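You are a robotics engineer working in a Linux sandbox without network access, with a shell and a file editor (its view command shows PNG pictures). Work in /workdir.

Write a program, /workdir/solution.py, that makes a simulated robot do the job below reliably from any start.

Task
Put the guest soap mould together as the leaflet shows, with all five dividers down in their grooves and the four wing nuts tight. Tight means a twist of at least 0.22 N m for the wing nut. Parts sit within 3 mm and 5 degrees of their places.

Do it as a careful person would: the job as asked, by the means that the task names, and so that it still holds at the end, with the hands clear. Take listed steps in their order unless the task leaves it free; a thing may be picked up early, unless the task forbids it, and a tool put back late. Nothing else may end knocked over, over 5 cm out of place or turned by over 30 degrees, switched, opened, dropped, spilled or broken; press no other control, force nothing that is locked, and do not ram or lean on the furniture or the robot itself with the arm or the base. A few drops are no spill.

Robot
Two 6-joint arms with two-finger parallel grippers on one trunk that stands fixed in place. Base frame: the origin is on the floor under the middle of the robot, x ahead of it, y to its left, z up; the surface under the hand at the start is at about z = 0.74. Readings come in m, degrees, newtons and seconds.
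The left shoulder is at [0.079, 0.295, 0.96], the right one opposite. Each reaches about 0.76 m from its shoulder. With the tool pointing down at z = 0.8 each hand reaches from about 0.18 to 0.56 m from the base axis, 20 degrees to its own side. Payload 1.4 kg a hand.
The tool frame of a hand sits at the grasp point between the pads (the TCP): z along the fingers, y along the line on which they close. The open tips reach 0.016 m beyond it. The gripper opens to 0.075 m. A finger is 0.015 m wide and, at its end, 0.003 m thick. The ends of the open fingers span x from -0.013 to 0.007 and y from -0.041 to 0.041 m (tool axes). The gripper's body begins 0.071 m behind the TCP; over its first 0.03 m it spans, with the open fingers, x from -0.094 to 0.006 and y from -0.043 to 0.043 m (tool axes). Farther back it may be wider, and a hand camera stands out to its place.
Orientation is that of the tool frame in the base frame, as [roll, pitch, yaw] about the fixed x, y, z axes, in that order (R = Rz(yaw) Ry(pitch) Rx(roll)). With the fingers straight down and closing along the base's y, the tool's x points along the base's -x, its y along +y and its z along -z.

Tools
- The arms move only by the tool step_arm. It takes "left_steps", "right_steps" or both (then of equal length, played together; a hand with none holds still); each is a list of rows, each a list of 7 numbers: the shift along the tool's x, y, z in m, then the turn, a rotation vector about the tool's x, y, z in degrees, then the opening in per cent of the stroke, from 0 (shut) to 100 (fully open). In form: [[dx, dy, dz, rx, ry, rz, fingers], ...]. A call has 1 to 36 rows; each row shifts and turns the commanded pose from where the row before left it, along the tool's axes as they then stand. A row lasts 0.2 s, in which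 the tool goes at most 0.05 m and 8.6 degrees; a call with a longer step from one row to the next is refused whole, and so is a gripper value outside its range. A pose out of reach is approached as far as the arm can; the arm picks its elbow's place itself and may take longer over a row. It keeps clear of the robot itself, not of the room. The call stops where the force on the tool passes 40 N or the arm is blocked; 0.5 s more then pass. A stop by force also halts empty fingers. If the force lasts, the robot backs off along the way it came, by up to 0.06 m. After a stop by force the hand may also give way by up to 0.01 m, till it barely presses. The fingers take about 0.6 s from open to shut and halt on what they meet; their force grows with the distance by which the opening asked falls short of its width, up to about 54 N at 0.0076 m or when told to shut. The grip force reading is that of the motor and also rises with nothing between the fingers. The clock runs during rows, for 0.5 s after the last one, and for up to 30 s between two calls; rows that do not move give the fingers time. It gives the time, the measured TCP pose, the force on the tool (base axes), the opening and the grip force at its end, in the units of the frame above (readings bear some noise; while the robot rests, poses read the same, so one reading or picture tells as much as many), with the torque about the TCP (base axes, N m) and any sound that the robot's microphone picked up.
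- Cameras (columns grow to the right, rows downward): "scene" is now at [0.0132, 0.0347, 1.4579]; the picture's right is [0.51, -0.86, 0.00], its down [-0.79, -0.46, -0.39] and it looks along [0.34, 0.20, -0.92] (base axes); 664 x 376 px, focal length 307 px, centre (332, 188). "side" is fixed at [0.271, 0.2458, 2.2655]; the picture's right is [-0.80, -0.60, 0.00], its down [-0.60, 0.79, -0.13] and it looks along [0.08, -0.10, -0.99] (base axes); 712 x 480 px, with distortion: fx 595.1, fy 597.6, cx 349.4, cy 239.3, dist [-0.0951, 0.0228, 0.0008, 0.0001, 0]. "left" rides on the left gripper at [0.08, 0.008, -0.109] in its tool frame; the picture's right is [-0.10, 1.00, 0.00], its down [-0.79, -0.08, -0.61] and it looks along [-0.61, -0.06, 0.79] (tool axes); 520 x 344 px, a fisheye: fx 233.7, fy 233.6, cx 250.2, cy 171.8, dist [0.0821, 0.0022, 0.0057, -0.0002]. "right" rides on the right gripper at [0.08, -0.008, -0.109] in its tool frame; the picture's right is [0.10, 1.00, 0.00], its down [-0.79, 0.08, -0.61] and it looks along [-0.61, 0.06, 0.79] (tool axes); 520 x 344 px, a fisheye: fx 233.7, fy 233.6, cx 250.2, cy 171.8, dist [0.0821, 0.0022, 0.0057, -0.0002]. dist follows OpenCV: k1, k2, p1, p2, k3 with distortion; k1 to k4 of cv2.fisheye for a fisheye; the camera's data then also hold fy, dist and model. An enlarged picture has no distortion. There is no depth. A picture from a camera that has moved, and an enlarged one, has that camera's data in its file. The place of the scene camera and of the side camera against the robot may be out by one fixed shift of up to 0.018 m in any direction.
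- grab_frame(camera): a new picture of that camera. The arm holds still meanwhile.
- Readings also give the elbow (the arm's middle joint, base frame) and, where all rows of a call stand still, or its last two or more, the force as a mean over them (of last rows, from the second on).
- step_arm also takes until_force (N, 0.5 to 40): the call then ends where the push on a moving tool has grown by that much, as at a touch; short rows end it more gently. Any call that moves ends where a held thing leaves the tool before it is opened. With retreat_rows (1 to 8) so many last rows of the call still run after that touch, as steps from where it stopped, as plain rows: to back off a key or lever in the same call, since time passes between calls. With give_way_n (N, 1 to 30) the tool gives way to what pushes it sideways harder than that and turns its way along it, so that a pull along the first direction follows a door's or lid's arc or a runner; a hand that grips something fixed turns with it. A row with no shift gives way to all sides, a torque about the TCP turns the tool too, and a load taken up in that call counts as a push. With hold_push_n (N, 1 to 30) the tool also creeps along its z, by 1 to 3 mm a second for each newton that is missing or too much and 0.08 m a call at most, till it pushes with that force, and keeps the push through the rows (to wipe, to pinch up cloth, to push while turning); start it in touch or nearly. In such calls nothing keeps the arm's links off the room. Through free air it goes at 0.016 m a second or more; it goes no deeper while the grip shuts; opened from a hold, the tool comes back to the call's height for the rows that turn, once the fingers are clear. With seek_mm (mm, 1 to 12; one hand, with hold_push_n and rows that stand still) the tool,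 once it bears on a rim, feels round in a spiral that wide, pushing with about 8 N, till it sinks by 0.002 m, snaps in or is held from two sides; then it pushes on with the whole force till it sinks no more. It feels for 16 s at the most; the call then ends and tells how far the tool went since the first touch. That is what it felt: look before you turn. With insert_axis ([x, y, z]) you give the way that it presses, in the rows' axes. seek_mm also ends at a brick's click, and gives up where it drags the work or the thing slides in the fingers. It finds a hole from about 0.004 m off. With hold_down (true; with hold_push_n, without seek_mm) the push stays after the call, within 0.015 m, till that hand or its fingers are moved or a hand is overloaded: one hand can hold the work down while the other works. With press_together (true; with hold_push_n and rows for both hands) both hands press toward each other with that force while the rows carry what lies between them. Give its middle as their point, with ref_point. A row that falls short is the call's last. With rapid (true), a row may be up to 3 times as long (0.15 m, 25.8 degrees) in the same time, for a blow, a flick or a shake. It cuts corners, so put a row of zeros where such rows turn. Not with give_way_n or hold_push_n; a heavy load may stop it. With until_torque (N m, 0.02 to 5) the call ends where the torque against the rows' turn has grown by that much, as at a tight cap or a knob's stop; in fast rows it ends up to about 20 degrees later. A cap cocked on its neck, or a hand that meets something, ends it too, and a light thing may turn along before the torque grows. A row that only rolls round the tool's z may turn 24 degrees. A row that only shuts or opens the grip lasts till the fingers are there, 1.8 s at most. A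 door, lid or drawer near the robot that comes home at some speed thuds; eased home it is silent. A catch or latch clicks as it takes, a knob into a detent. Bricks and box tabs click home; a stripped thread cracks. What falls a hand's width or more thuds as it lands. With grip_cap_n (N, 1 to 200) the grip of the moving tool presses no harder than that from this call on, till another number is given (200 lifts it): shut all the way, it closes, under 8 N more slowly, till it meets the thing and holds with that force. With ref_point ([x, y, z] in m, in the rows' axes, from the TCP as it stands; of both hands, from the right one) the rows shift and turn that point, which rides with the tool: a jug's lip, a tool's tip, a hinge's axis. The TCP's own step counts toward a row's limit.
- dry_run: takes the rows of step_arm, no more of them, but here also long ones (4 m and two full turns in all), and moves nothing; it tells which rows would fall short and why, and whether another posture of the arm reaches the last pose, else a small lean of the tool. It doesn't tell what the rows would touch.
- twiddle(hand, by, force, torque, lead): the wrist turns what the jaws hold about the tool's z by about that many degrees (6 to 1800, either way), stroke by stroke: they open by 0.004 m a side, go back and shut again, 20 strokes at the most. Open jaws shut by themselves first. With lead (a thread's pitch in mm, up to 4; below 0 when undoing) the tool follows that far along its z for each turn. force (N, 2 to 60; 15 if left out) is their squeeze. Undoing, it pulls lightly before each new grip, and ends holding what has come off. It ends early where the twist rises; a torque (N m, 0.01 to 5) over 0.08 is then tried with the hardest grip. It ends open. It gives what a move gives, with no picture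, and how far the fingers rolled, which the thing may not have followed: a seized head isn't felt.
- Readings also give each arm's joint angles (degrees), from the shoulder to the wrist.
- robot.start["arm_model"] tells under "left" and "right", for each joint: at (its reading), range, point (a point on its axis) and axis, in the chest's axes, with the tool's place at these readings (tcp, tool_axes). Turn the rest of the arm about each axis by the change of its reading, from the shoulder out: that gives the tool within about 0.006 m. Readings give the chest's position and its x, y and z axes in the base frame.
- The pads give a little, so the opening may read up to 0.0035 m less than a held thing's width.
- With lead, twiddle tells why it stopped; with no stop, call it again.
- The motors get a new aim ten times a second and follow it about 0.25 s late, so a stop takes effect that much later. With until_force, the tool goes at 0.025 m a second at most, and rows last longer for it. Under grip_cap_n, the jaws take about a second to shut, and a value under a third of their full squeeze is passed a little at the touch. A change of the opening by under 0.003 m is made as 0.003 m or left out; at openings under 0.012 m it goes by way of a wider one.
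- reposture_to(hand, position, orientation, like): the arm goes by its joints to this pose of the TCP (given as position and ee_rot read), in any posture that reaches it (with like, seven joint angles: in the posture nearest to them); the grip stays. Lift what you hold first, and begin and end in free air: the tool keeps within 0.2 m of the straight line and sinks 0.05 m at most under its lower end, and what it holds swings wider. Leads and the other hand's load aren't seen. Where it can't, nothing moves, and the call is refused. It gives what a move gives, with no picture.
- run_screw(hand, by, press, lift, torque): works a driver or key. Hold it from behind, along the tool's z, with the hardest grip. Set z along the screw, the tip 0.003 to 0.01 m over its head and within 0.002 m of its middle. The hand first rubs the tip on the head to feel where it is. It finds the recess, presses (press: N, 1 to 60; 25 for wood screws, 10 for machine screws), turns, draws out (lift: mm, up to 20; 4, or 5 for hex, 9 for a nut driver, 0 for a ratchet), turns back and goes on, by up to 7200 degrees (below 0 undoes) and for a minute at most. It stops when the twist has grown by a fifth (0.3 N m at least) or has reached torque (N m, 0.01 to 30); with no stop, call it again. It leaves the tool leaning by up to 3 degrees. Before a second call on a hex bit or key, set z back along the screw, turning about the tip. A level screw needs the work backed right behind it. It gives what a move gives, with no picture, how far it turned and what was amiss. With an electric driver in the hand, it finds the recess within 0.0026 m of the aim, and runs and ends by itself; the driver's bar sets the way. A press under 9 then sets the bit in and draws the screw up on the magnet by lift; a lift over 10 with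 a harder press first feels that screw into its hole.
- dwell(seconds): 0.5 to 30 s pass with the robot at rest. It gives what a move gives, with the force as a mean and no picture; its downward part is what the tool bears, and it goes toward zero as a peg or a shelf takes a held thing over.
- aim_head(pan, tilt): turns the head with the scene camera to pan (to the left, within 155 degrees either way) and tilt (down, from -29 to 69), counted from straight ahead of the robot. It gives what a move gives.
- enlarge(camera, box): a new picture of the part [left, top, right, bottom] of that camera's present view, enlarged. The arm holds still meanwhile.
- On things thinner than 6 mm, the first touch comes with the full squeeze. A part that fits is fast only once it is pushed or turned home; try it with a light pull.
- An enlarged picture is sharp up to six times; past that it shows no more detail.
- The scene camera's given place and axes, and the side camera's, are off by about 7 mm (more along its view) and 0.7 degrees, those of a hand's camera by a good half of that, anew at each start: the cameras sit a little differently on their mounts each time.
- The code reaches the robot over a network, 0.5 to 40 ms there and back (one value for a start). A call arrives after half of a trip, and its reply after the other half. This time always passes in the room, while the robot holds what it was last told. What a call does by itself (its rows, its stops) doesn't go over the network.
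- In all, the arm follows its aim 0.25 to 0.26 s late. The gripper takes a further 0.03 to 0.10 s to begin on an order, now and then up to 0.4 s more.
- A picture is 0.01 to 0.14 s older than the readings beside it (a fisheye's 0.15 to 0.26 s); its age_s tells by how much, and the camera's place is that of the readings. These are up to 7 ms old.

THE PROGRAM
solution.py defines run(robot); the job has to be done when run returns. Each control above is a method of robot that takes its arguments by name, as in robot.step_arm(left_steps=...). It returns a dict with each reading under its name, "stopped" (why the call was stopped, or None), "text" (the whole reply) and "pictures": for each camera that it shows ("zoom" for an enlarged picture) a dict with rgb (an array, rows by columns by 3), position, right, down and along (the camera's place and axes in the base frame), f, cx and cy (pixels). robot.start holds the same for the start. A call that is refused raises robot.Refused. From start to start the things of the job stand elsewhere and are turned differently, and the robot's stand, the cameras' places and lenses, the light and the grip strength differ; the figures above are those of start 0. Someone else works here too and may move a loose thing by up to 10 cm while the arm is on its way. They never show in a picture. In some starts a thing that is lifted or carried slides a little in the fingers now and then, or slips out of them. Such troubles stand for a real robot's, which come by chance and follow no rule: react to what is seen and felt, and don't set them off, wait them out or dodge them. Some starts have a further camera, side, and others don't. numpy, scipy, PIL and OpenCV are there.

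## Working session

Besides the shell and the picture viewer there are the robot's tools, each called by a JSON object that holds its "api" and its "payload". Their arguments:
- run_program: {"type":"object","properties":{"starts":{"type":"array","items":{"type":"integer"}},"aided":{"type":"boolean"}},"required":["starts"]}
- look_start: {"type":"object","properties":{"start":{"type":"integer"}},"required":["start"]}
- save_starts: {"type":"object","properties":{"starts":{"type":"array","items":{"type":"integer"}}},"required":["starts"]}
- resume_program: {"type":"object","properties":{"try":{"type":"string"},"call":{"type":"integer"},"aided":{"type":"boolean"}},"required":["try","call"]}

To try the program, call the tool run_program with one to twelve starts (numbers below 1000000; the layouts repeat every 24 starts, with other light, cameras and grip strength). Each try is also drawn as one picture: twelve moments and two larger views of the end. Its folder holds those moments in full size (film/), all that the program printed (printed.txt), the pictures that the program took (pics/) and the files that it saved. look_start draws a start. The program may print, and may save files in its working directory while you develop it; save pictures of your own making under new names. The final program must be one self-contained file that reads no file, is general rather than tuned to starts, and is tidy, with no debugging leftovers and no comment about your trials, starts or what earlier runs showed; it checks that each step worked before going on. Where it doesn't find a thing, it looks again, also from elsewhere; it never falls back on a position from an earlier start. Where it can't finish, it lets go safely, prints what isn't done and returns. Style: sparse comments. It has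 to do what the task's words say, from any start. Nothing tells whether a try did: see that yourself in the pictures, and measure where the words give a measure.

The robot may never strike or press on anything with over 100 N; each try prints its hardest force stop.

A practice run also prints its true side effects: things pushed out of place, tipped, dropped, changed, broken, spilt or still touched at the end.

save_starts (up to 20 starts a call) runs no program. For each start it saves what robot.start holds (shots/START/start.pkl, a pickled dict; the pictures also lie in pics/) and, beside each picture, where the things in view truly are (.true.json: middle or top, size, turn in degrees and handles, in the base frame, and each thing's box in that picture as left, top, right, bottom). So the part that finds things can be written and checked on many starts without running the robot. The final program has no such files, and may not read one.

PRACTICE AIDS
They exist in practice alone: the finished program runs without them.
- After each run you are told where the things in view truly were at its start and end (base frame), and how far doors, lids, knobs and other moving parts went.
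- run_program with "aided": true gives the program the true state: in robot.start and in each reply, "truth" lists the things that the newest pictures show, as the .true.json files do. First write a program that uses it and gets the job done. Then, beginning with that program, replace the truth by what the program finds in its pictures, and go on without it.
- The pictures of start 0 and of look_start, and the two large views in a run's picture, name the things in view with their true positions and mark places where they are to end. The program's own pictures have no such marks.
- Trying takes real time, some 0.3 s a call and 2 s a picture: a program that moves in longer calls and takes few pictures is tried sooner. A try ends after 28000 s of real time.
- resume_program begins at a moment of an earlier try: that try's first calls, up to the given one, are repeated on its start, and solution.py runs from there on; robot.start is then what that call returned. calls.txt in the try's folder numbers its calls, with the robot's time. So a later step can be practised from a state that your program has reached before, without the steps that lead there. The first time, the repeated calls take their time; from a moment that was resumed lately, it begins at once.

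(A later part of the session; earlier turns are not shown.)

```bash
cd /workdir; cut -c1-200 runs/021*/log.txt | head -150
```

```text
  25   17   . fit1 l [-14.2  -4.3  -1.5  -0.6  -1.1  -2.9] ba:1.00/80 lo:0.80/198 lo:0.97/30 ye:0.88/30 ye:0.82/75
  28   19   . fit2 l [-0.2  1.3  0.9 -0.4 -0.5  0.1] ba:0.42/54 lo:0.78/182 ba:0.99/134 ye:0.81/58 ye:0.66/62 bl:0.65/30 bl:0.65/41
  31   21   . fit3 l [ 0.2 -0.4 -1.2 -0.2  0.1 -0.1] ba:0.97/141 lo:0.84/110 lo:0.91/48 ba:0.85/126 ba:0.96/142
  43   21 MOVE bar RELAY l c3.6 dx10 l-10
  50   23   . fit4 l [-0.1  2.7 -0.   0.1  0.7 -0.1] ba:0.83/113 ba:0.89/112 ba:0.90/81 ye:0.60/29
  52   26   . fit5 l [-0.3 -0.3 -0.2 -0.1  0.1  0.1] ba:1.00/72 ba:0.81/103 ba:0.79/60 ye:0.60/29
  54   28 took bar [ 1.4  -0.   -0.34  0.    0.51 -0.  ] width 0.029 54.0
  61   31   . fit6 l [ 3.9 -2.7 -0.1  0.3  0.2 -0.2] ba:0.62/10 lo:1.00/40 lo:0.95/77 sh:0.98/54 sh:0.83/72 ba:0.88/99
  61   31   .    held change [ 0.62  0.11  0.7  -0.04 -0.1   0.3 ] sd [0.24 0.11 0.31 0.38 0.23 0.07] 0.88/99
  65   34 set down [ 0.5   0.35 -0.46 -0.13 -0.05  0.02]
  66   36 checkpoint
  67   36 MOVE bar RELAY r c3.6 dx10 l-10
  78   42   . fit7 r [ -3.3 -16.8  -3.8   0.   -0.   -4.2] ba:0.58/102 ba:0.95/141 ra:0.63/66 ye:0.73/119 ye:0.81/131 bl:0.81/95 bl:0.85/100 bl:0.92/108
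  81   44   . fit8 r [ 2.1  1.4  0.7 -0.1  0.3  0.2] ba:0.97/115 ba:0.95/105 ra:1.00/20
  84   46   . fit9 r [ 1.1 -0.6 -1.2 -0.3 -0.4 -0.3] ba:0.99/189 ba:0.97/65 ra:0.90/71 ye:0.65/72 ye:0.95/220 bl:0.83/98 bl:0.83/98 bl:0.91/67
  88   48   . fit10 r [ 0.8 -4.5  2.4 -0.4 -0.  -0.2] ba:1.00/124 lo:0.66/38 ba:0.86/117
  91   51   . fit11 r [-0.6  0.2  0.5 -0.2  0.  -0. ] ba:0.99/110 lo:0.89/40 ba:0.83/114
  93   53 took bar [ 0.67 -0.   -0.63 -0.    0.05  0.  ] width 0.029 53.7
 102   57   . fit12 r [0.3 0.8 0.6 0.3 0.3 0.3] ba:0.71/60 ba:0.91/112 ra:0.89/51 ye:0.47/62 ye:0.78/93 bl:0.65/53 bl:0.78/62 nu:0.70/73 nu:0.56/67
 102   57   .    held change [ 0.53  0.03  1.92 -0.03  0.09 -0.01] sd [0.25 0.11 0.35 0.38 0.22 0.07] 0.91/112
 109   62 set down [-0.13  0.98 -0.22  0.29 -0.01 -0.11]
 111   64 checkpoint
 118   67   . fit13 l [-0.6 -0.3  0.2 -0.  -0.  -0. ] ba:0.98/204 lo:0.74/178 lo:0.70/100 sh:0.93/52 ba:1.00/148 ye:0.77/53
 125   72 dragged [-89.98  -1.67   0.05] [-88.4   -4.01   0.63] width 0.0053 force [ 3.18 -0.62 -4.42]
 131   77   . fit14 l [-0.  -1.2  0.  -0.2  0.1  0. ] ba:0.97/237 lo:0.78/226 lo:0.70/157 sh:0.59/34 sh:0.74/108 ba:0.99/146
 131   77    base off model [ 0.91 -1.63  0.   -0.05  0.01  1.07] (np.float64(0.9713114754098361), 237)
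 136   79   . fit15 l [ 0.4  1.2  1.2 -0.1  0.4  0.3] ba:0.99/185 lo:0.50/53 ba:0.81/89 ra:0.69/33 ye:0.98/51 ye:0.96/46 bl:0.63/22 bl:0.54/21 bl:0.72/56
 143   84 dragged [-81.44  38.32   0.02] [-81.15  38.03   0.58] width 0.0049 force [ 2.92 -1.29 -2.68]
 148   89   . fit16 l [ 0.2  1.   1.1 -0.2  0.1  0.1] ba:0.89/221 lo:0.53/87 ba:0.93/138 ye:1.00/20 ye:0.86/44
 148   89    base off model [-1.46 -3.57  0.02  0.   -0.01 -1.66] (np.float64(0.8947368421052632), 221)
 151   91   . fit17 l [ 0.4 -0.3 -0.1  0.1 -0.1  0.1] ba:0.94/247 lo:0.52/81 ba:0.91/135 ye:1.00/19
 156   96 dragged [-30.54 -39.59  -0.01] [-23.96 -42.02   0.86] width 0.0053 force [ 1.91  4.32 -2.11]
 162  101   . fit18 l [-0.2  0.2  1.3 -0.3  0.1 -0. ] ba:0.66/144 ba:0.96/142
 162  101    base off model [ 9.97 13.63  0.01 -0.01  0.04  7.84] (np.float64(0.663594470046083), 144)
 162  101 base [ 8.58  0.34  0.01 -0.01  0.04  5.99]
 162  101 checkpoint
 162  101 MOVE long>0 l c0.0 dx0 l-10
 166  103   . fit19 l [ 0.2 -1.   0.1 -0.  -0.   0. ] ba:1.00/103 lo:0.84/147 sh:0.98/60 sh:0.78/108 ba:0.95/140
 170  106   . fit20 l [ 0.   0.4  0.1 -0.  -0.  -0.1] ba:1.00/85 lo:0.85/149 sh:1.00/49 sh:0.79/109 ba:0.99/147
 174  109 took long [ 0.24 -0.   -0.18  0.    0.13  0.  ] width 0.0178 54.3
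 186  114   . fit21 l [ 0.4  0.2 -0.1 -0.   0.   0.1] ba:1.00/76 lo:0.83/124 ra:0.98/41 ye:0.74/37 ye:0.62/32
 186  114   .    held change [ 0.17  0.09  0.06 -0.14 -0.   -0.01] sd [0.34 0.21 0.28 0.29 0.15 0.05] 0.83/124
 194  118   . fit22 l [-0.2 -0.2  0.1 -0.  -0.   0. ] ba:1.00/73 lo:0.79/119 ra:0.98/41 ye:0.83/40 ye:0.61/30
 194  118   .    held change [-0.08  0.01 -0.08 -0.03  0.04  0.01] sd [0.35 0.21 0.29 0.29 0.16 0.06] 0.79/119
 197  119 above long True [ 0.02  0.66 71.19  0.17 -0.08  0.05] [ 1.  -0.8 -1.1]
 200  121   pressed [ 0.62  0.02 58.96  0.28 -0.18 -0.21] [-0.41  0.13 -0.38]
 206  123   down [-0.31  0.21  1.02 -0.08  0.16  0.21] [0.19 0.5  3.33]
 210  124   shaken [ 0.18 -0.94  0.93 -0.07  0.15  0.16] [-1.1  0.3  1.1] [-0.01  0.02 -0.02]
 217  129   . fit23 l [ 0.3 -0.2  0.4 -0.2  0.2  0.1] ba:0.93/80 lo:0.85/147 ra:0.90/28 ye:0.77/33 ye:0.51/18
 217  129   placed long [-0.23 -0.18 -0.72 -0.05  0.48  0.2 ] (np.float64(0.8546511627906976), 147)
 217  129 checkpoint
 217  129 MOVE long>1 l c0.3 dx0 l-18
 221  131   . fit24 l [-0.3 -0.2  0.3  0.  -0.1 -0. ] lo:0.84/143 ba:0.81/21
 225  135   . fit25 l [ 0.5 -0.1  0.6  0.   0.1 -0. ] lo:0.88/152 ba:0.74/26
 230  139 took long [-1.49 -0.   -0.08  0.   -0.13 -0.  ] width 0.0178 54.1
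 239  143   . fit26 l [ 0.1 -0.2  0.6  0.1 -0.  -0.1] lo:0.68/93 lo:0.60/97
 239  143   .    held change [ 0.22  0.07 -3.86 -0.07 -1.21  0.42] sd [0.75 0.2  0.51 0.3  0.44 0.1 ] 0.68/93
 245  147   . fit27 l [-0.3  0.1  0.1  0.   0.   0.1] lo:0.84/129 lo:0.61/97
 245  147   .    held change [-0.64 -0.12 -1.45  0.16  1.23 -0.21] sd [0.53 0.2  0.28 0.29 0.14 0.05] 0.84/129
 250  149 above long True [-0.79 -0.69 70.17 -0.09  0.13  0.12] [-0.5  0.  -1.6]
 252  151   pressed [-0.58 -0.72 58.17 -0.23  0.28  0.03] [ 0.07  0.13 -0.52]
 257  153   down [-0.39  0.07  1.03  0.06 -0.    0.1 ] [-1.17  0.91  8.52]
 260  154   shaken [ 0.44 -0.75  1.21  0.17 -0.15 -0.2 ] [-0.7  0.2  5. ] [ 0.13  0.09 -0.02]
 268  159   . fit28 l [ 0.4  0.3  0.4 -0.1 -0.  -0. ] ba:0.39/35 lo:0.87/165 lo:0.58/88 ye:0.68/32
 268  159   placed long [ 0.34  0.37  0.23  0.85 -0.3   0.05] (np.float64(0.868421052631579), 165)
 268  159 checkpoint
 269  159 MOVE short>0 l c0.0 dx12 l-10
 273  161   . fit29 l [ 0.3  0.7  0.6  0.1 -0.1 -0.1] lo:0.53/42 sh:0.96/128 sh:0.98/91 ba:0.99/66
 278  165   . fit30 l [ 0.5  0.5  0.3  0.1 -0.  -0.1] lo:0.58/36 sh:0.96/147 sh:0.97/101 ba:0.98/54
 281  167 took short [ 0.25  0.    0.02  0.    0.21 -0.  ] width 0.0112 53.8
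 292  172   . fit31 l [ 0.6 -0.3  0.8  0.1  0.1  0. ] ba:1.00/56 lo:0.86/143 lo:0.54/78 sh:0.92/118 ba:0.80/118 ra:0.63/12 ye:1.00/22 ye:0.90/53 bl:0.53/21 bl:0.42/28
 292  172   .    held change [-0.73  0.14  1.04  0.27  0.49  0.24] sd [0.26 0.1  0.44 0.16 0.3  0.1 ] 0.92/118
 299  176   . fit32 l [ 0.2  0.2  0.4  0.  -0.   0. ] ba:1.00/51 lo:0.82/123 lo:0.56/79 sh:0.94/120 ba:0.74/109 ra:0.59/10 ye:1.00/20 ye:0.86/49 bl:0.43/16 bl:0.46/26 bl:0.82/64
 299  176   .    held change [ 0.13  0.01 -0.22  0.04 -0.24 -0.01] sd [0.28 0.1  0.48 0.16 0.37 0.1 ] 0.94/120
 302  177 above short True [-0.3   0.33 44.54  0.13  0.02 -0.02] [ 0.2 -0.6 -0.5]
 305  179   pressed [ 0.5   0.04 34.58 -0.16 -0.08  0.05] [-0.05 -0.16  0.33]
 310  181   down [ 0.16 -0.29  0.53  0.12  0.07  0.04] [ 0.25 -0.03  3.72]
 315  182   shaken [-0.64 -1.03  0.59  0.18  0.21 -0.01] [0.3 0.3 1.7] [ 0.02  0.1  -0.01]
 324  187   . fit33 l [-0.4  0.6  1.   0.1 -0.  -0.1] ba:1.00/61 lo:0.85/78 lo:0.59/83 sh:0.91/86 ba:0.73/108 ye:0.95/35 bl:0.78/25 bl:0.46/18 bl:0.79/68
 324  187   placed short [ 0.27 -0.02 -0.21  0.63  0.28  0.15] (np.float64(0.9148936170212766), 86)
 324  187 checkpoint
 324  187 MOVE short>1 l c0.0 dx12 l-10
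 328  189   . fit34 l [ 0.3  0.  -0.3  0.  -0.1 -0. ] lo:0.60/50 sh:0.84/102 ba:0.99/108
 333  193   . fit35 l [-0.   0.1  0.   0.  -0.  -0. ] lo:0.65/42 sh:0.82/107 ba:1.00/85
 336  195 took short [ 1.21 -0.    1.15  0.    0.14  0.  ] width 0.0112 54.3
 344  200   . fit36 l [ 0.   0.1  0.2 -0.   0.1  0. ] ba:0.94/117 lo:0.77/169 lo:0.55/58 sh:0.54/39 sh:0.87/106 ba:0.98/145
 344  200   .    held change [ 0.06 -0.12  1.15 -0.28 -0.48  0.54] sd [0.3  0.11 0.48 0.17 0.34 0.1 ] 0.87/106
 351  204   . fit37 l [-0.1 -0.1 -0.  -0.   0.   0.1] ba:0.89/110 lo:0.77/150 lo:0.54/53 sh:0.56/40 sh:0.89/104 ba:0.96/142
 351  204   .    held change [-0.15 -0.03 -0.22 -0.07  0.16  0.07] sd [0.33 0.1  0.5  0.17 0.38 0.09] 0.89/104
 354  205 above short True [ 0.59 -0.25 45.06 -0.09 -0.13 -0.17] [ 0.3  0.  -0.1]
 358  207   pressed [ 0.87 -0.09 32.92 -0.08 -0.22  0.13] [0.42 0.05 0.32]
 363  209   down [ 1.12 -0.64  0.38 -0.09 -0.25  0.12] [-0.39 -0.11  6.17]
 368  210   shaken [ 0.41 -0.67  0.4   0.34 -0.17 -0.04] [ 0.8 -0.3  3.5] [0.03 0.23 0.04]
 377  215   . fit38 l [ 0.1 -0.4 -0.1 -0.   0.   0. ] ba:0.93/84 lo:0.82/114 lo:0.59/60 sh:0.56/40 sh:0.81/62 ba:0.93/138
 377  215   placed short [ 0.6   1.08 -0.41  0.48  0.04 -0.03] (np.float64(0.8051948051948052), 62)
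 377  215 checkpoint
 377  215 MOVE yellow>1 r c0.0 dx14 l-10
 386  218   . fit39 r [-2.2  1.4 -1.8 -0.1 -0.3  0.2] ba:1.00/31 lo:1.00/16 ra:0.71/65 ye:0.85/98 ye:0.99/157 bl:0.89/74 bl:0.85/101 bl:0.89/106
 389  221   . fit40 r [-0.3  0.3 -0.7  0.1 -0.   0.1] ba:0.92/34 lo:1.00/22 ra:0.92/49 ye:0.79/77 ye:0.96/154 bl:0.79/73 bl:0.97/115 bl:0.87/103
 394  224 took yellow [-1.28  0.   -1.2   0.   -0.03  0.  ] width 0.0021 54.5
 403  229   . fit41 r [ 0.8  0.6  2.9 -0.   0.1  0.1] lo:0.45/99 lo:0.82/159 sh:0.73/68 sh:0.41/12 ye:0.70/73
 403  229   .    held change [ 0.86  0.37 -0.03  0.8  -0.17 -0.21] sd [1.44 0.2  1.42 0.22 1.09 0.17] 0.70/73
 413  234   . fit42 r [-0.1  0.3  0.8  0.1  0.   0. ] lo:0.46/100 lo:0.80/157 sh:0.75/67 sh:0.45/13 ye:0.89/93
 413  234   .    held change [ 0.16  0.5  -0.05  0.78 -0.02 -0.15] sd [1.23 0.17 1.35 0.2  0.99 0.17] 0.89/93
 420  237 above yellow True [-0.33 -0.08 45.09  0.03  0.05 -0.04] [0.  1.4 0.1]
 424  239   pressed [-0.42 -0.01 39.33  0.04  0.05 -0.02] [0.47 1.   4.53]
 429  240   shaken [ 0.02  0.33 39.9  -0.1  -0.23  0.1 ] [-1.1 -0.4  0.1]
 433  241   shaken [ 1.13 -0.53 33.84  0.05 -0.02 -0.17] [-1.  -1.6 -0.3]
 440  243   down [ 1.16 -0.67  2.62 -0.05 -0.16 -0.01] [-0.04 -0.62  1.9 ]
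 445  244   shaken [ 1.99 -0.8   0.24 -0.23 -0.42 -0.05] [-0.4 -0.5  2.2] [-0.14  0.09 -0.06]
 453  249   . fit43 r [ 0.6  0.4  2.1 -0.1  0.   0. ] lo:0.46/74 lo:0.74/147 sh:0.69/40 ye:0.99/185
 453  249   placed yellow [-0.49 -0.07 -0.09  0.37 -0.12  0.62] (np.float64(0.9893048128342246), 185)
 453  249 checkpoint
 453  249 MOVE yellow>0 r c0.2 dx14 l-10
 457  251   . fit44 r [-0.9  0.2 -1.6  0.1 -0.2 -0. ] ba:1.00/34 lo:1.00/20 ra:0.95/86 ye:0.99/156 bl:0.89/102 bl:0.82/72 bl:0.85/88
 460  254   . fit45 r [ 0.5 -0.6  0.3  0.1  0.   0.1] ba:1.00/35 lo:1.00/19 ra:0.96/71 ye:0.94/146 bl:0.92/109 bl:0.67/57 bl:0.74/73
 465  258 took yellow [ 1.19 -0.    3.37  0.    0.31 -0.  ] width 0.0021 54.3
 474  263   . fit46 r [0.3 0.2 1.9 0.2 0.1 0. ] lo:0.68/143 lo:0.80/181 sh:0.68/78 ye:0.62/64 ye:0.85/83
 474  263   .    held change [-0.21  0.12 -0.13  0.42 -0.16 -0.14] sd [0.64 0.22 1.45 0.25 0.92 0.18] 0.62/64
 485  268   . fit47 r [-0.2  0.4  0.4  0.  -0.   0. ] lo:0.67/132 lo:0.79/166 sh:0.75/80 ye:0.70/70 ye:0.82/80
 485  268   .    held change [ 1.01  0.19  0.01  0.5  -0.13 -0.24] sd [1.24 0.22 1.46 0.24 1.11 0.19] 0.70/70
 489  269 above yellow True [-0.38  0.11 45.06  0.04  0.04 -0.03] [1.2 0.5 0.4]
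 493  271   pressed [ 1.3  -1.14 40.24 -0.18 -0.26 -0.03] [0.55 1.55 4.24]
 497  272   shaken [ 0.62 -1.18 40.79 -0.35 -0.16 -0.01] [-0.9  0.1  1. ]
 502  273   shaken [-0.09 -1.96 39.92 -0.55 -0.04 -0.24] [-0.7 -1.4  2.1]
 507  274   shaken [-0.68 -0.31 40.13 -0.34 -0.11  0.17] [-0.2  0.1  5.8]
 519  279   . fit48 r [ 0.4 -0.2  0.9  0.1 -0.  -0. ] lo:0.69/145 lo:0.82/170 sh:0.71/81 ye:0.82/84 ye:0.81/72
 519  279   .    held change [-0.67  0.34 -0.13  0.46 -0.07 -0.04] sd [0.87 0.21 1.46 0.24 1.08 0.19] 0.82/84
 528  282 above yellow True [ 0.43 -0.27 46.4  -0.11 -0.21 -0.03] [ 0.1  0.  -0.5]
 532  284   pressed [ 2.52 -2.02 39.03 -0.45 -0.66 -0.02] [-1.13 -2.04  1.44]
 537  285   shaken [ 6.16 -2.87 39.74 -0.46 -1.    0.13] [1.4 2.2 2.5]
 542  286   shaken [ 3.29 -1.33 38.86 -0.45 -1.06  0.06] [-1.7 -2.3  1.1]
 546  287   shaken [ 3.11 -0.91 38.75 -0.42 -0.87  0.27] [-0.1 -1.2  1. ]
 557  292   . fit49 r [ 0.   0.   0.5  0.1  0.1 -0. ] lo:0.67/135 lo:0.84/178 sh:0.71/80 ye:0.99/95 ye:0.80/76
 557  292   .    held change [-0.29  0.04 -0.35 -0.11  0.23  0.14] sd [0.5  0.25 1.38 0.3  0.87 0.18] 0.99/95
 564  294 above yellow True [ 0.17  0.15 45.95  0.07 -0.13 -0.03] [-1.1 -1.3 -1.2]
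 568  296   pressed [ 2.52 -1.21 38.01 -0.27 -0.59  0.01] [ 0.24 -0.33  2.44]
 573  297   shaken [ 3.14 -1.07 38.29 -0.31 -0.76  0.07] [-0.8 -0.6  0.7]
 578  298   shaken [ 3.2  -1.12 38.02 -0.22 -0.77  0.05] [-2.3 -3.1  0. ]
 583  299   shaken [ 3.15 -0.12 37.97 -0.13 -0.82  0.11] [-0.6 -1.1  1.5]
 594  304   . fit50 r [ 0.3 -0.   0.9  0.1  0.2 -0.1] lo:0.69/149 lo:0.82/174 sh:0.75/80 ye:0.96/95 ye:0.85/78
 594  304   .    held change [ 0.01  0.01 -0.36 -0.1   0.37  0.08] sd [0.6  0.24 1.37 0.29 0.92 0.17] 0.96/95
 600  306 above yellow True [-0.13  0.01 45.44  0.01 -0.03  0.07] [-0.3 -1.3 -1.7]
 603  308   pressed [ 2.26 -1.53 37.59 -0.27 -0.53 -0.11] [0.07 0.3  0.76]
 608  309   shaken [ 2.55 -1.02 37.62 -0.3  -0.57  0.05] [ 0.2 -0.8  0.1]
 612  310   shaken [ 1.98 -0.77 37.19 -0.23 -0.62  0.03] [-0.5 -0.4  0.1]
 617  311   shaken [ 2.76  0.35 36.86  0.08 -0.75  0.1 ] [-0.9 -1.7  0.6]
 624  313   down [ 4.51 -1.34 20.8  -0.62 -1.21  0.02] [-1.03 -3.52  7.47]
 629  314   shaken [ 4.75 -0.97 16.21 -0.32 -1.44  0.23] [-1.5 -4.6  5.4] [0.52 0.06 0.11]
 635  315   shaken [ 3.64 -2.09 13.91 -0.61 -0.96  0.03] [-2.7 -4.1 10.7] [0.13 0.06 0.09]
```

```bash
cd /workdir; ls; wc -l src/* dev/*.py
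```

```text
data
dev
pics
runs
shots
solution.py
src
start0
    93 src/a_base.py
   209 src/b_shapes.py
   344 src/c_vision.py
    57 src/d_chain.py
   189 src/e_arm.py
    97 src/f_world.py
   216 src/g_survey.py
   287 src/h_plan.py
   297 src/i_hands.py
    50 src/j_job.py
    42 dev/aid.py
    13 dev/an1.py
    27 dev/an2.py
    16 dev/an3.py
    18 dev/col.py
    61 dev/dims.py
    39 dev/exp_nut.py
    15 dev/fake.py
    72 dev/kin.py
    52 dev/lib.py
    10 dev/mos.py
    12 dev/t1.py
    31 dev/t2.py
     4 dev/t3.py
    24 dev/t4.py
    21 dev/t5.py
    18 dev/t6.py
    14 dev/t7.py
    41 dev/t8.py
    25 dev/top.py
  2394 total
```

```bash
cd /workdir; cat src/a_base.py src/b_shapes.py
```

```text
"""Assembles the guest soap mould with both arms, guided by model fits to the camera pictures."""
from functools import cached_property, lru_cache
from itertools import product

import cv2
import numpy as np
from scipy.optimize import linear_sum_assignment
from scipy.spatial import ConvexHull
from scipy.spatial.transform import Rotation

MM = 0.001
DEG = np.pi / 180
TABLE = 0.74
HANDS = ("left", "right")
UP = np.array([0.0, 0.0, 1.0])


class Trouble(Exception):
    pass


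# ---------------------------------------------------------------- geometry

def rot(v):
    return cv2.Rodrigues(np.asarray(v, float))[0]


def rotvec(R):
    return Rotation.from_matrix(R).as_rotvec()


def pose(R=None, p=None):
    T = np.eye(4)
    if R is not None:
        T[:3, :3] = R
    if p is not None:
        T[:3, 3] = p
    return T


def shift(x=0.0, y=0.0, z=0.0):
    return pose(p=(x, y, z))


def turn(x=0.0, y=0.0, z=0.0):
    return pose(rot((x, y, z)))


def flat(x, y, yaw, z=TABLE):
    return pose(rot((0, 0, yaw)), (x, y, z))


def inv(T):
    return pose(T[:3, :3].T, -T[:3, :3].T @ T[:3, 3])


def apply(T, X):
    return np.asarray(X, float) @ T[:3, :3].T + T[:3, 3]


def twist(v):
    return pose(rot(v[3:]), v[:3])


def untwist(T):
    return np.r_[T[:3, 3], rotvec(T[:3, :3])]


def yaw_of(T):
    return np.arctan2(T[1, 0], T[0, 0])


def wrap(a, period=2 * np.pi):
    return (a + period / 2) % period - period / 2


def unit(v):
    return v / np.maximum(np.linalg.norm(v, axis=-1, keepdims=True), 1e-12)


def nearest_rotation(M):
    u, _, v = np.linalg.svd(M)
    return u @ v


def blend(A, B, t):
    return A @ twist(t * untwist(inv(A) @ B))


def sigmas(*v):
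    """Three lengths in mm and three angles in degrees."""
    return np.array(v, float) * ([MM] * 3 + [DEG] * 3)



# ---------------------------------------------------------------- shapes

GREEN, GREY, WOOD, BROWN, YELLOW, BLUE, OTHER, WHITE, BLACK, STEEL = range(10)
PLAIN, HOLE, ROD, RING = range(4)

PLATE = 19 * MM
WALL_H = 42 * MM
BAR_H = 15 * MM
HUB_H = 8.8 * MM
STUD_X, STUD_Y, STUD_TOP = 108.3 * MM, 72.2 * MM, 87 * MM
CELL_X, CELL_Y, END_X = 43.3 * MM, 21.65 * MM, 91.1 * MM
SLOT, WIDE_SLOT = (4.3 * MM, 3.85 * MM), (13.1 * MM, 4.9 * MM)
RACK_PITCH, RACK_FLOOR = 35 * MM, 6 * MM
STROKE = 75 * MM
TIP = 16 * MM


class Solid:
    """A convex body."""

    def __init__(self, corners):
        self.corners = np.array(corners, float)
        self.planes = np.unique(ConvexHull(self.corners).equations.round(7), axis=0)

    def blocks(self, eye, X, inset):
        start = self.planes[:, :3] @ eye + self.planes[:, 3] + inset
        rate = (X - eye) @ self.planes[:, :3].T
        with np.errstate(divide="ignore", invalid="ignore"):
            t = -start / rate
        enter = np.where(rate < 0, t, 0.0).max(1)
        leave = np.where(rate >= 0, t, 1.0).min(1)
        return np.maximum(enter, 0) < np.minimum(leave, 1)

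    def distance(self, X):
        return (X @ self.planes[:, :3].T + self.planes[:, 3]).max(-1)


def box(x0, x1, y0, y1, z0, z1):
    return Solid([(x, y, z) for x in (x0, x1) for y in (y0, y1) for z in (z0, z1)])


def post(x, y, z0, z1, radius):
    return Solid([(x + radius * np.cos(t), y + radius * np.sin(t), z) for t in np.arange(10) * np.pi / 5 for z in (z0, z1)])


class Shape:
    """Points along a part's edges, each with its direction and the normals of the two faces that meet there."""

    def __init__(self, name, colour, size, spacing=3.1 * MM):
        self.name, self.colour, self.size, self.spacing = name, colour, np.array(size) * MM, spacing
        self.rows = np.zeros((0, 15))
        self.solids = []

    def add(self, P, along, a, b, radius, kind=PLAIN, colour=None):
        n = len(P)
        tail = [radius, kind, self.colour if colour is None else colour]
        self.rows = np.vstack([self.rows, np.hstack([P] + [np.broadcast_to(v, (n, 3)) for v in (along, a, b, tail)])])

    def edge(self, p, q, a, b, radius, kind=PLAIN, colour=None):
        p, q = np.array(p, float), np.array(q, float)
        length = np.linalg.norm(q - p)
        n = int(length / self.spacing) + (2 if length > 1.1 * self.spacing else 1)
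        trim = min(0.3 * length, 0.4 * self.spacing)
        s = np.linspace(trim, length - trim, n) / length if n > 1 else np.array([0.5])
        self.add(p + s[:, None] * (q - p), (q - p) / length, a, b, radius, kind, colour)

    def prism(self, outline, lo, hi, radius, frame=np.eye(3)):
        """An anticlockwise outline, drawn out along the third of the frame's axes."""
        pts = np.array(outline, float) @ frame[:2]
        w = frame[2]
        steps = unit(np.roll(pts, -1, 0) - pts)
        normals = np.cross(steps, np.cross(frame[0], frame[1]))
        for i, p in enumerate(pts):
            q = pts[(i + 1) % len(pts)]
            self.edge(p + lo * w, q + lo * w, -w, normals[i], radius)
            if hi is not None:
                self.edge(p + hi * w, q + hi * w, w, normals[i], radius)
                if normals[i - 1] @ steps[i] < -0.5:
                    self.edge(p + lo * w, p + hi * w, normals[i - 1], normals[i], radius)

    def ring(self, x, y, z, radius, kind=HOLE, colour=None, n=20):
        t = np.arange(n) * 2 * np.pi / n
        out = np.c_[np.cos(t), np.sin(t), np.zeros(n)]
        self.add(radius * out + (x, y, z), np.cross(UP, out), UP, -out if kind == HOLE else out, 0.0, kind, colour)

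    def rod(self, x, y, z0, z1, radius):
        for side in (1, -1):
            self.edge((x, y, z0), (x, y, z1), (side, 0, 0), (0, 0, 0), radius, ROD, STEEL)

    @cached_property
    def hull(self):
        return Solid(np.vstack([solid.corners for solid in self.solids]))

    def block(self):
        (l, w, h) = self.size
        return box(-l / 2, l / 2, -w / 2, w / 2, 0, h)


UPRIGHT = np.array([(1.0, 0, 0), (0, 0, 1), (0, 1, 0)])


def rectangle(l, w):
    return [(-l / 2, -w / 2), (l / 2, -w / 2), (l / 2, w / 2), (-l / 2, w / 2)]


def wall(name, size, grooves):
    """The grooves (middle, width, depth) are on the +y side."""
    s = Shape(name, WOOD, size)
    s.grooves = np.array(grooves)
    right, y = s.size[:2] / 2
    left = -right
    outline = rectangle(*s.size[:2])[:3]
    s.solids.append(box(left, right, -y, y - max(g[2] for g in grooves), 0, WALL_H))
    for x, w, d in sorted(grooves, reverse=True):
        outline += [(x + w / 2, y), (x + w / 2, y - d), (x - w / 2, y - d), (x - w / 2, y)]
        s.solids.append(box(x + w / 2, right, -y, y, 0, WALL_H))
        right = x - w / 2
    s.solids.append(box(left, right, -y, y, 0, WALL_H))
    s.prism(outline + [(left, y)], 0, WALL_H, 0.5 * MM)
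    return s


def long_wall():
    s = wall("long wall", (244, 18, 42), [(k * CELL_X, *SLOT) for k in (-1, 0, 1)] + [(k * END_X, *WIDE_SLOT) for k in (-1, 1)])
    for k in (-1, 1):
        s.ring(k * STUD_X, 0, WALL_H - 0.8 * MM, 3.7 * MM)
    return s


def divider(name, colour, length, cuts, from_top):
    s = Shape(name, colour, (length, 3.2, 50.4))
    (l, t, _), h = s.size / 2, s.size[2]
    w, c, z = 2.2 * MM, 1.8 * MM, 24.5 * MM
    outline = [(-l, 0), (l, 0), (l, h)]
    for x in sorted(cuts, reverse=True):
        outline += [(x + w + c, h), (x + w, h - c), (x + w, z), (x - w, z), (x - w, h - c), (x - w - c, h)]
    outline.append((-l, h))
    if not from_top:
        outline = [(x, h - z) for x, z in outline[::-1]]
    s.prism(outline, -t, t, 0.3 * MM, UPRIGHT)
    s.solids.append(s.block())
    return s


def plank(name, size):
    s = Shape(name, BROWN, size)
    s.prism(rectangle(*s.size[:2]), 0, s.size[2], 0.7 * MM)
    s.solids.append(s.block())
    return s


def clamp_bar():
    s = plank("clamp bar", (172.2, 30, 15))
    for k in (-1, 1):
        s.ring(k * STUD_Y, 0, BAR_H - 0.8 * MM, 3.85 * MM)
    return s


def mould_base():
    s = Shape("base", GREY, (248, 176, 19))
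    s.prism(rectangle(*s.size[:2]), 3 * MM, PLATE, 2 * MM)
    s.solids.append(s.block())
    for x in (-STUD_X, STUD_X):
        for y in (-STUD_Y, STUD_Y):
            s.rod(x, y, PLATE + 2 * MM, STUD_TOP - 2 * MM, 3 * MM)
            s.ring(x, y, STUD_TOP, 2 * MM, RING, STEEL, 12)
            s.solids.append(post(x, y, PLATE, STUD_TOP, 3 * MM))
    return s


def wing_nut():
    s = Shape("wing nut", STEEL, (34, 15, 18), 1.3 * MM)
    s.ring(0, 0, HUB_H - 0.3 * MM, 7.0 * MM, RING, n=36)
    s.ring(0, 0, HUB_H - 0.4 * MM, 3.3 * MM, n=24)
    s.prism([(7.4 * MM * np.cos(t), 7.4 * MM * np.sin(t)) for t in np.arange(30) * np.pi / 15], 0, None, 0.3 * MM)
    s.rod(0, 0, 0.5 * MM, HUB_H - 0.5 * MM, 7.2 * MM)
    s.solids.append(post(0, 0, 0, HUB_H - 0.4 * MM, 7.3 * MM))
    wing = np.array([(6.5, 2.6), (10.9, 3.2), (16.7, 9.2), (17, 15), (13.6, 18), (9.3, 17.1), (5.8, 8.4)]) * MM
    for outline in (wing, wing[::-1] * (-1, 1)):
        s.prism(outline, -1.7 * MM, 1.7 * MM, 0.4 * MM, UPRIGHT)
        s.solids.append(Solid([(x, y, z) for x, z in outline for y in (-1.7 * MM, 1.7 * MM)]))
    return s


def finger(side):
    """In the tool's frame with the jaws shut; sections are (z, x from, x to, thickness)."""
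    s = Shape("finger", BLACK, (0, 0, 0), 1.0 * MM)
    sections = np.array(FINGER) * MM
    rings = [[(x, side * y, z) for x in (x0, x1) for y in (0, t)] for z, x0, x1, t in sections]
    s.solids = [Solid(a + b) for a, b in zip(rings, rings[1:])]
    (slant, _, inner, outer), (slant2, _, _, outer2) = rings[:2]
    X, Y = np.array([1.0, 0, 0]), np.array([0.0, side, 0])
    s.edge(outer, outer2, X, Y, 0.3 * MM)
    s.edge(inner, outer, X, UP, 0.3 * MM)
    s.edge(inner, slant, -Y, UP, 0.3 * MM)
    s.edge(slant, slant2, -Y, unit(UP - X), 0.3 * MM)
    return s


FINGER = [(16, -3, 5, 3), (-4, -23, 6, 6.5), (-26, -46, 6.5, 15), (-52, -75, 7, 24), (-75, -90, 7, 24)]
SHAPES = dict(base=mould_base(), long=long_wall(), bar=clamp_bar(), nut=wing_nut(), rack=plank("rack", (70, 168.5, 19)),
              short=wall("short wall", (135, 12, 42), [(k * CELL_Y, *SLOT) for k in (-1, 1)]),
              yellow=divider("long divider", YELLOW, 177, (-CELL_X, 0, CELL_X), True),
              blue=divider("short divider", BLUE, 132.9, (-CELL_Y, CELL_Y), False))
FINGERS = {side: finger(side) for side in (-1, 1)}
PALM = Shape("palm", BLACK, (0, 0, 0))
PALM.solids.append(box(-0.094, 0.006, -0.045, 0.045, -0.2, -0.064))
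```

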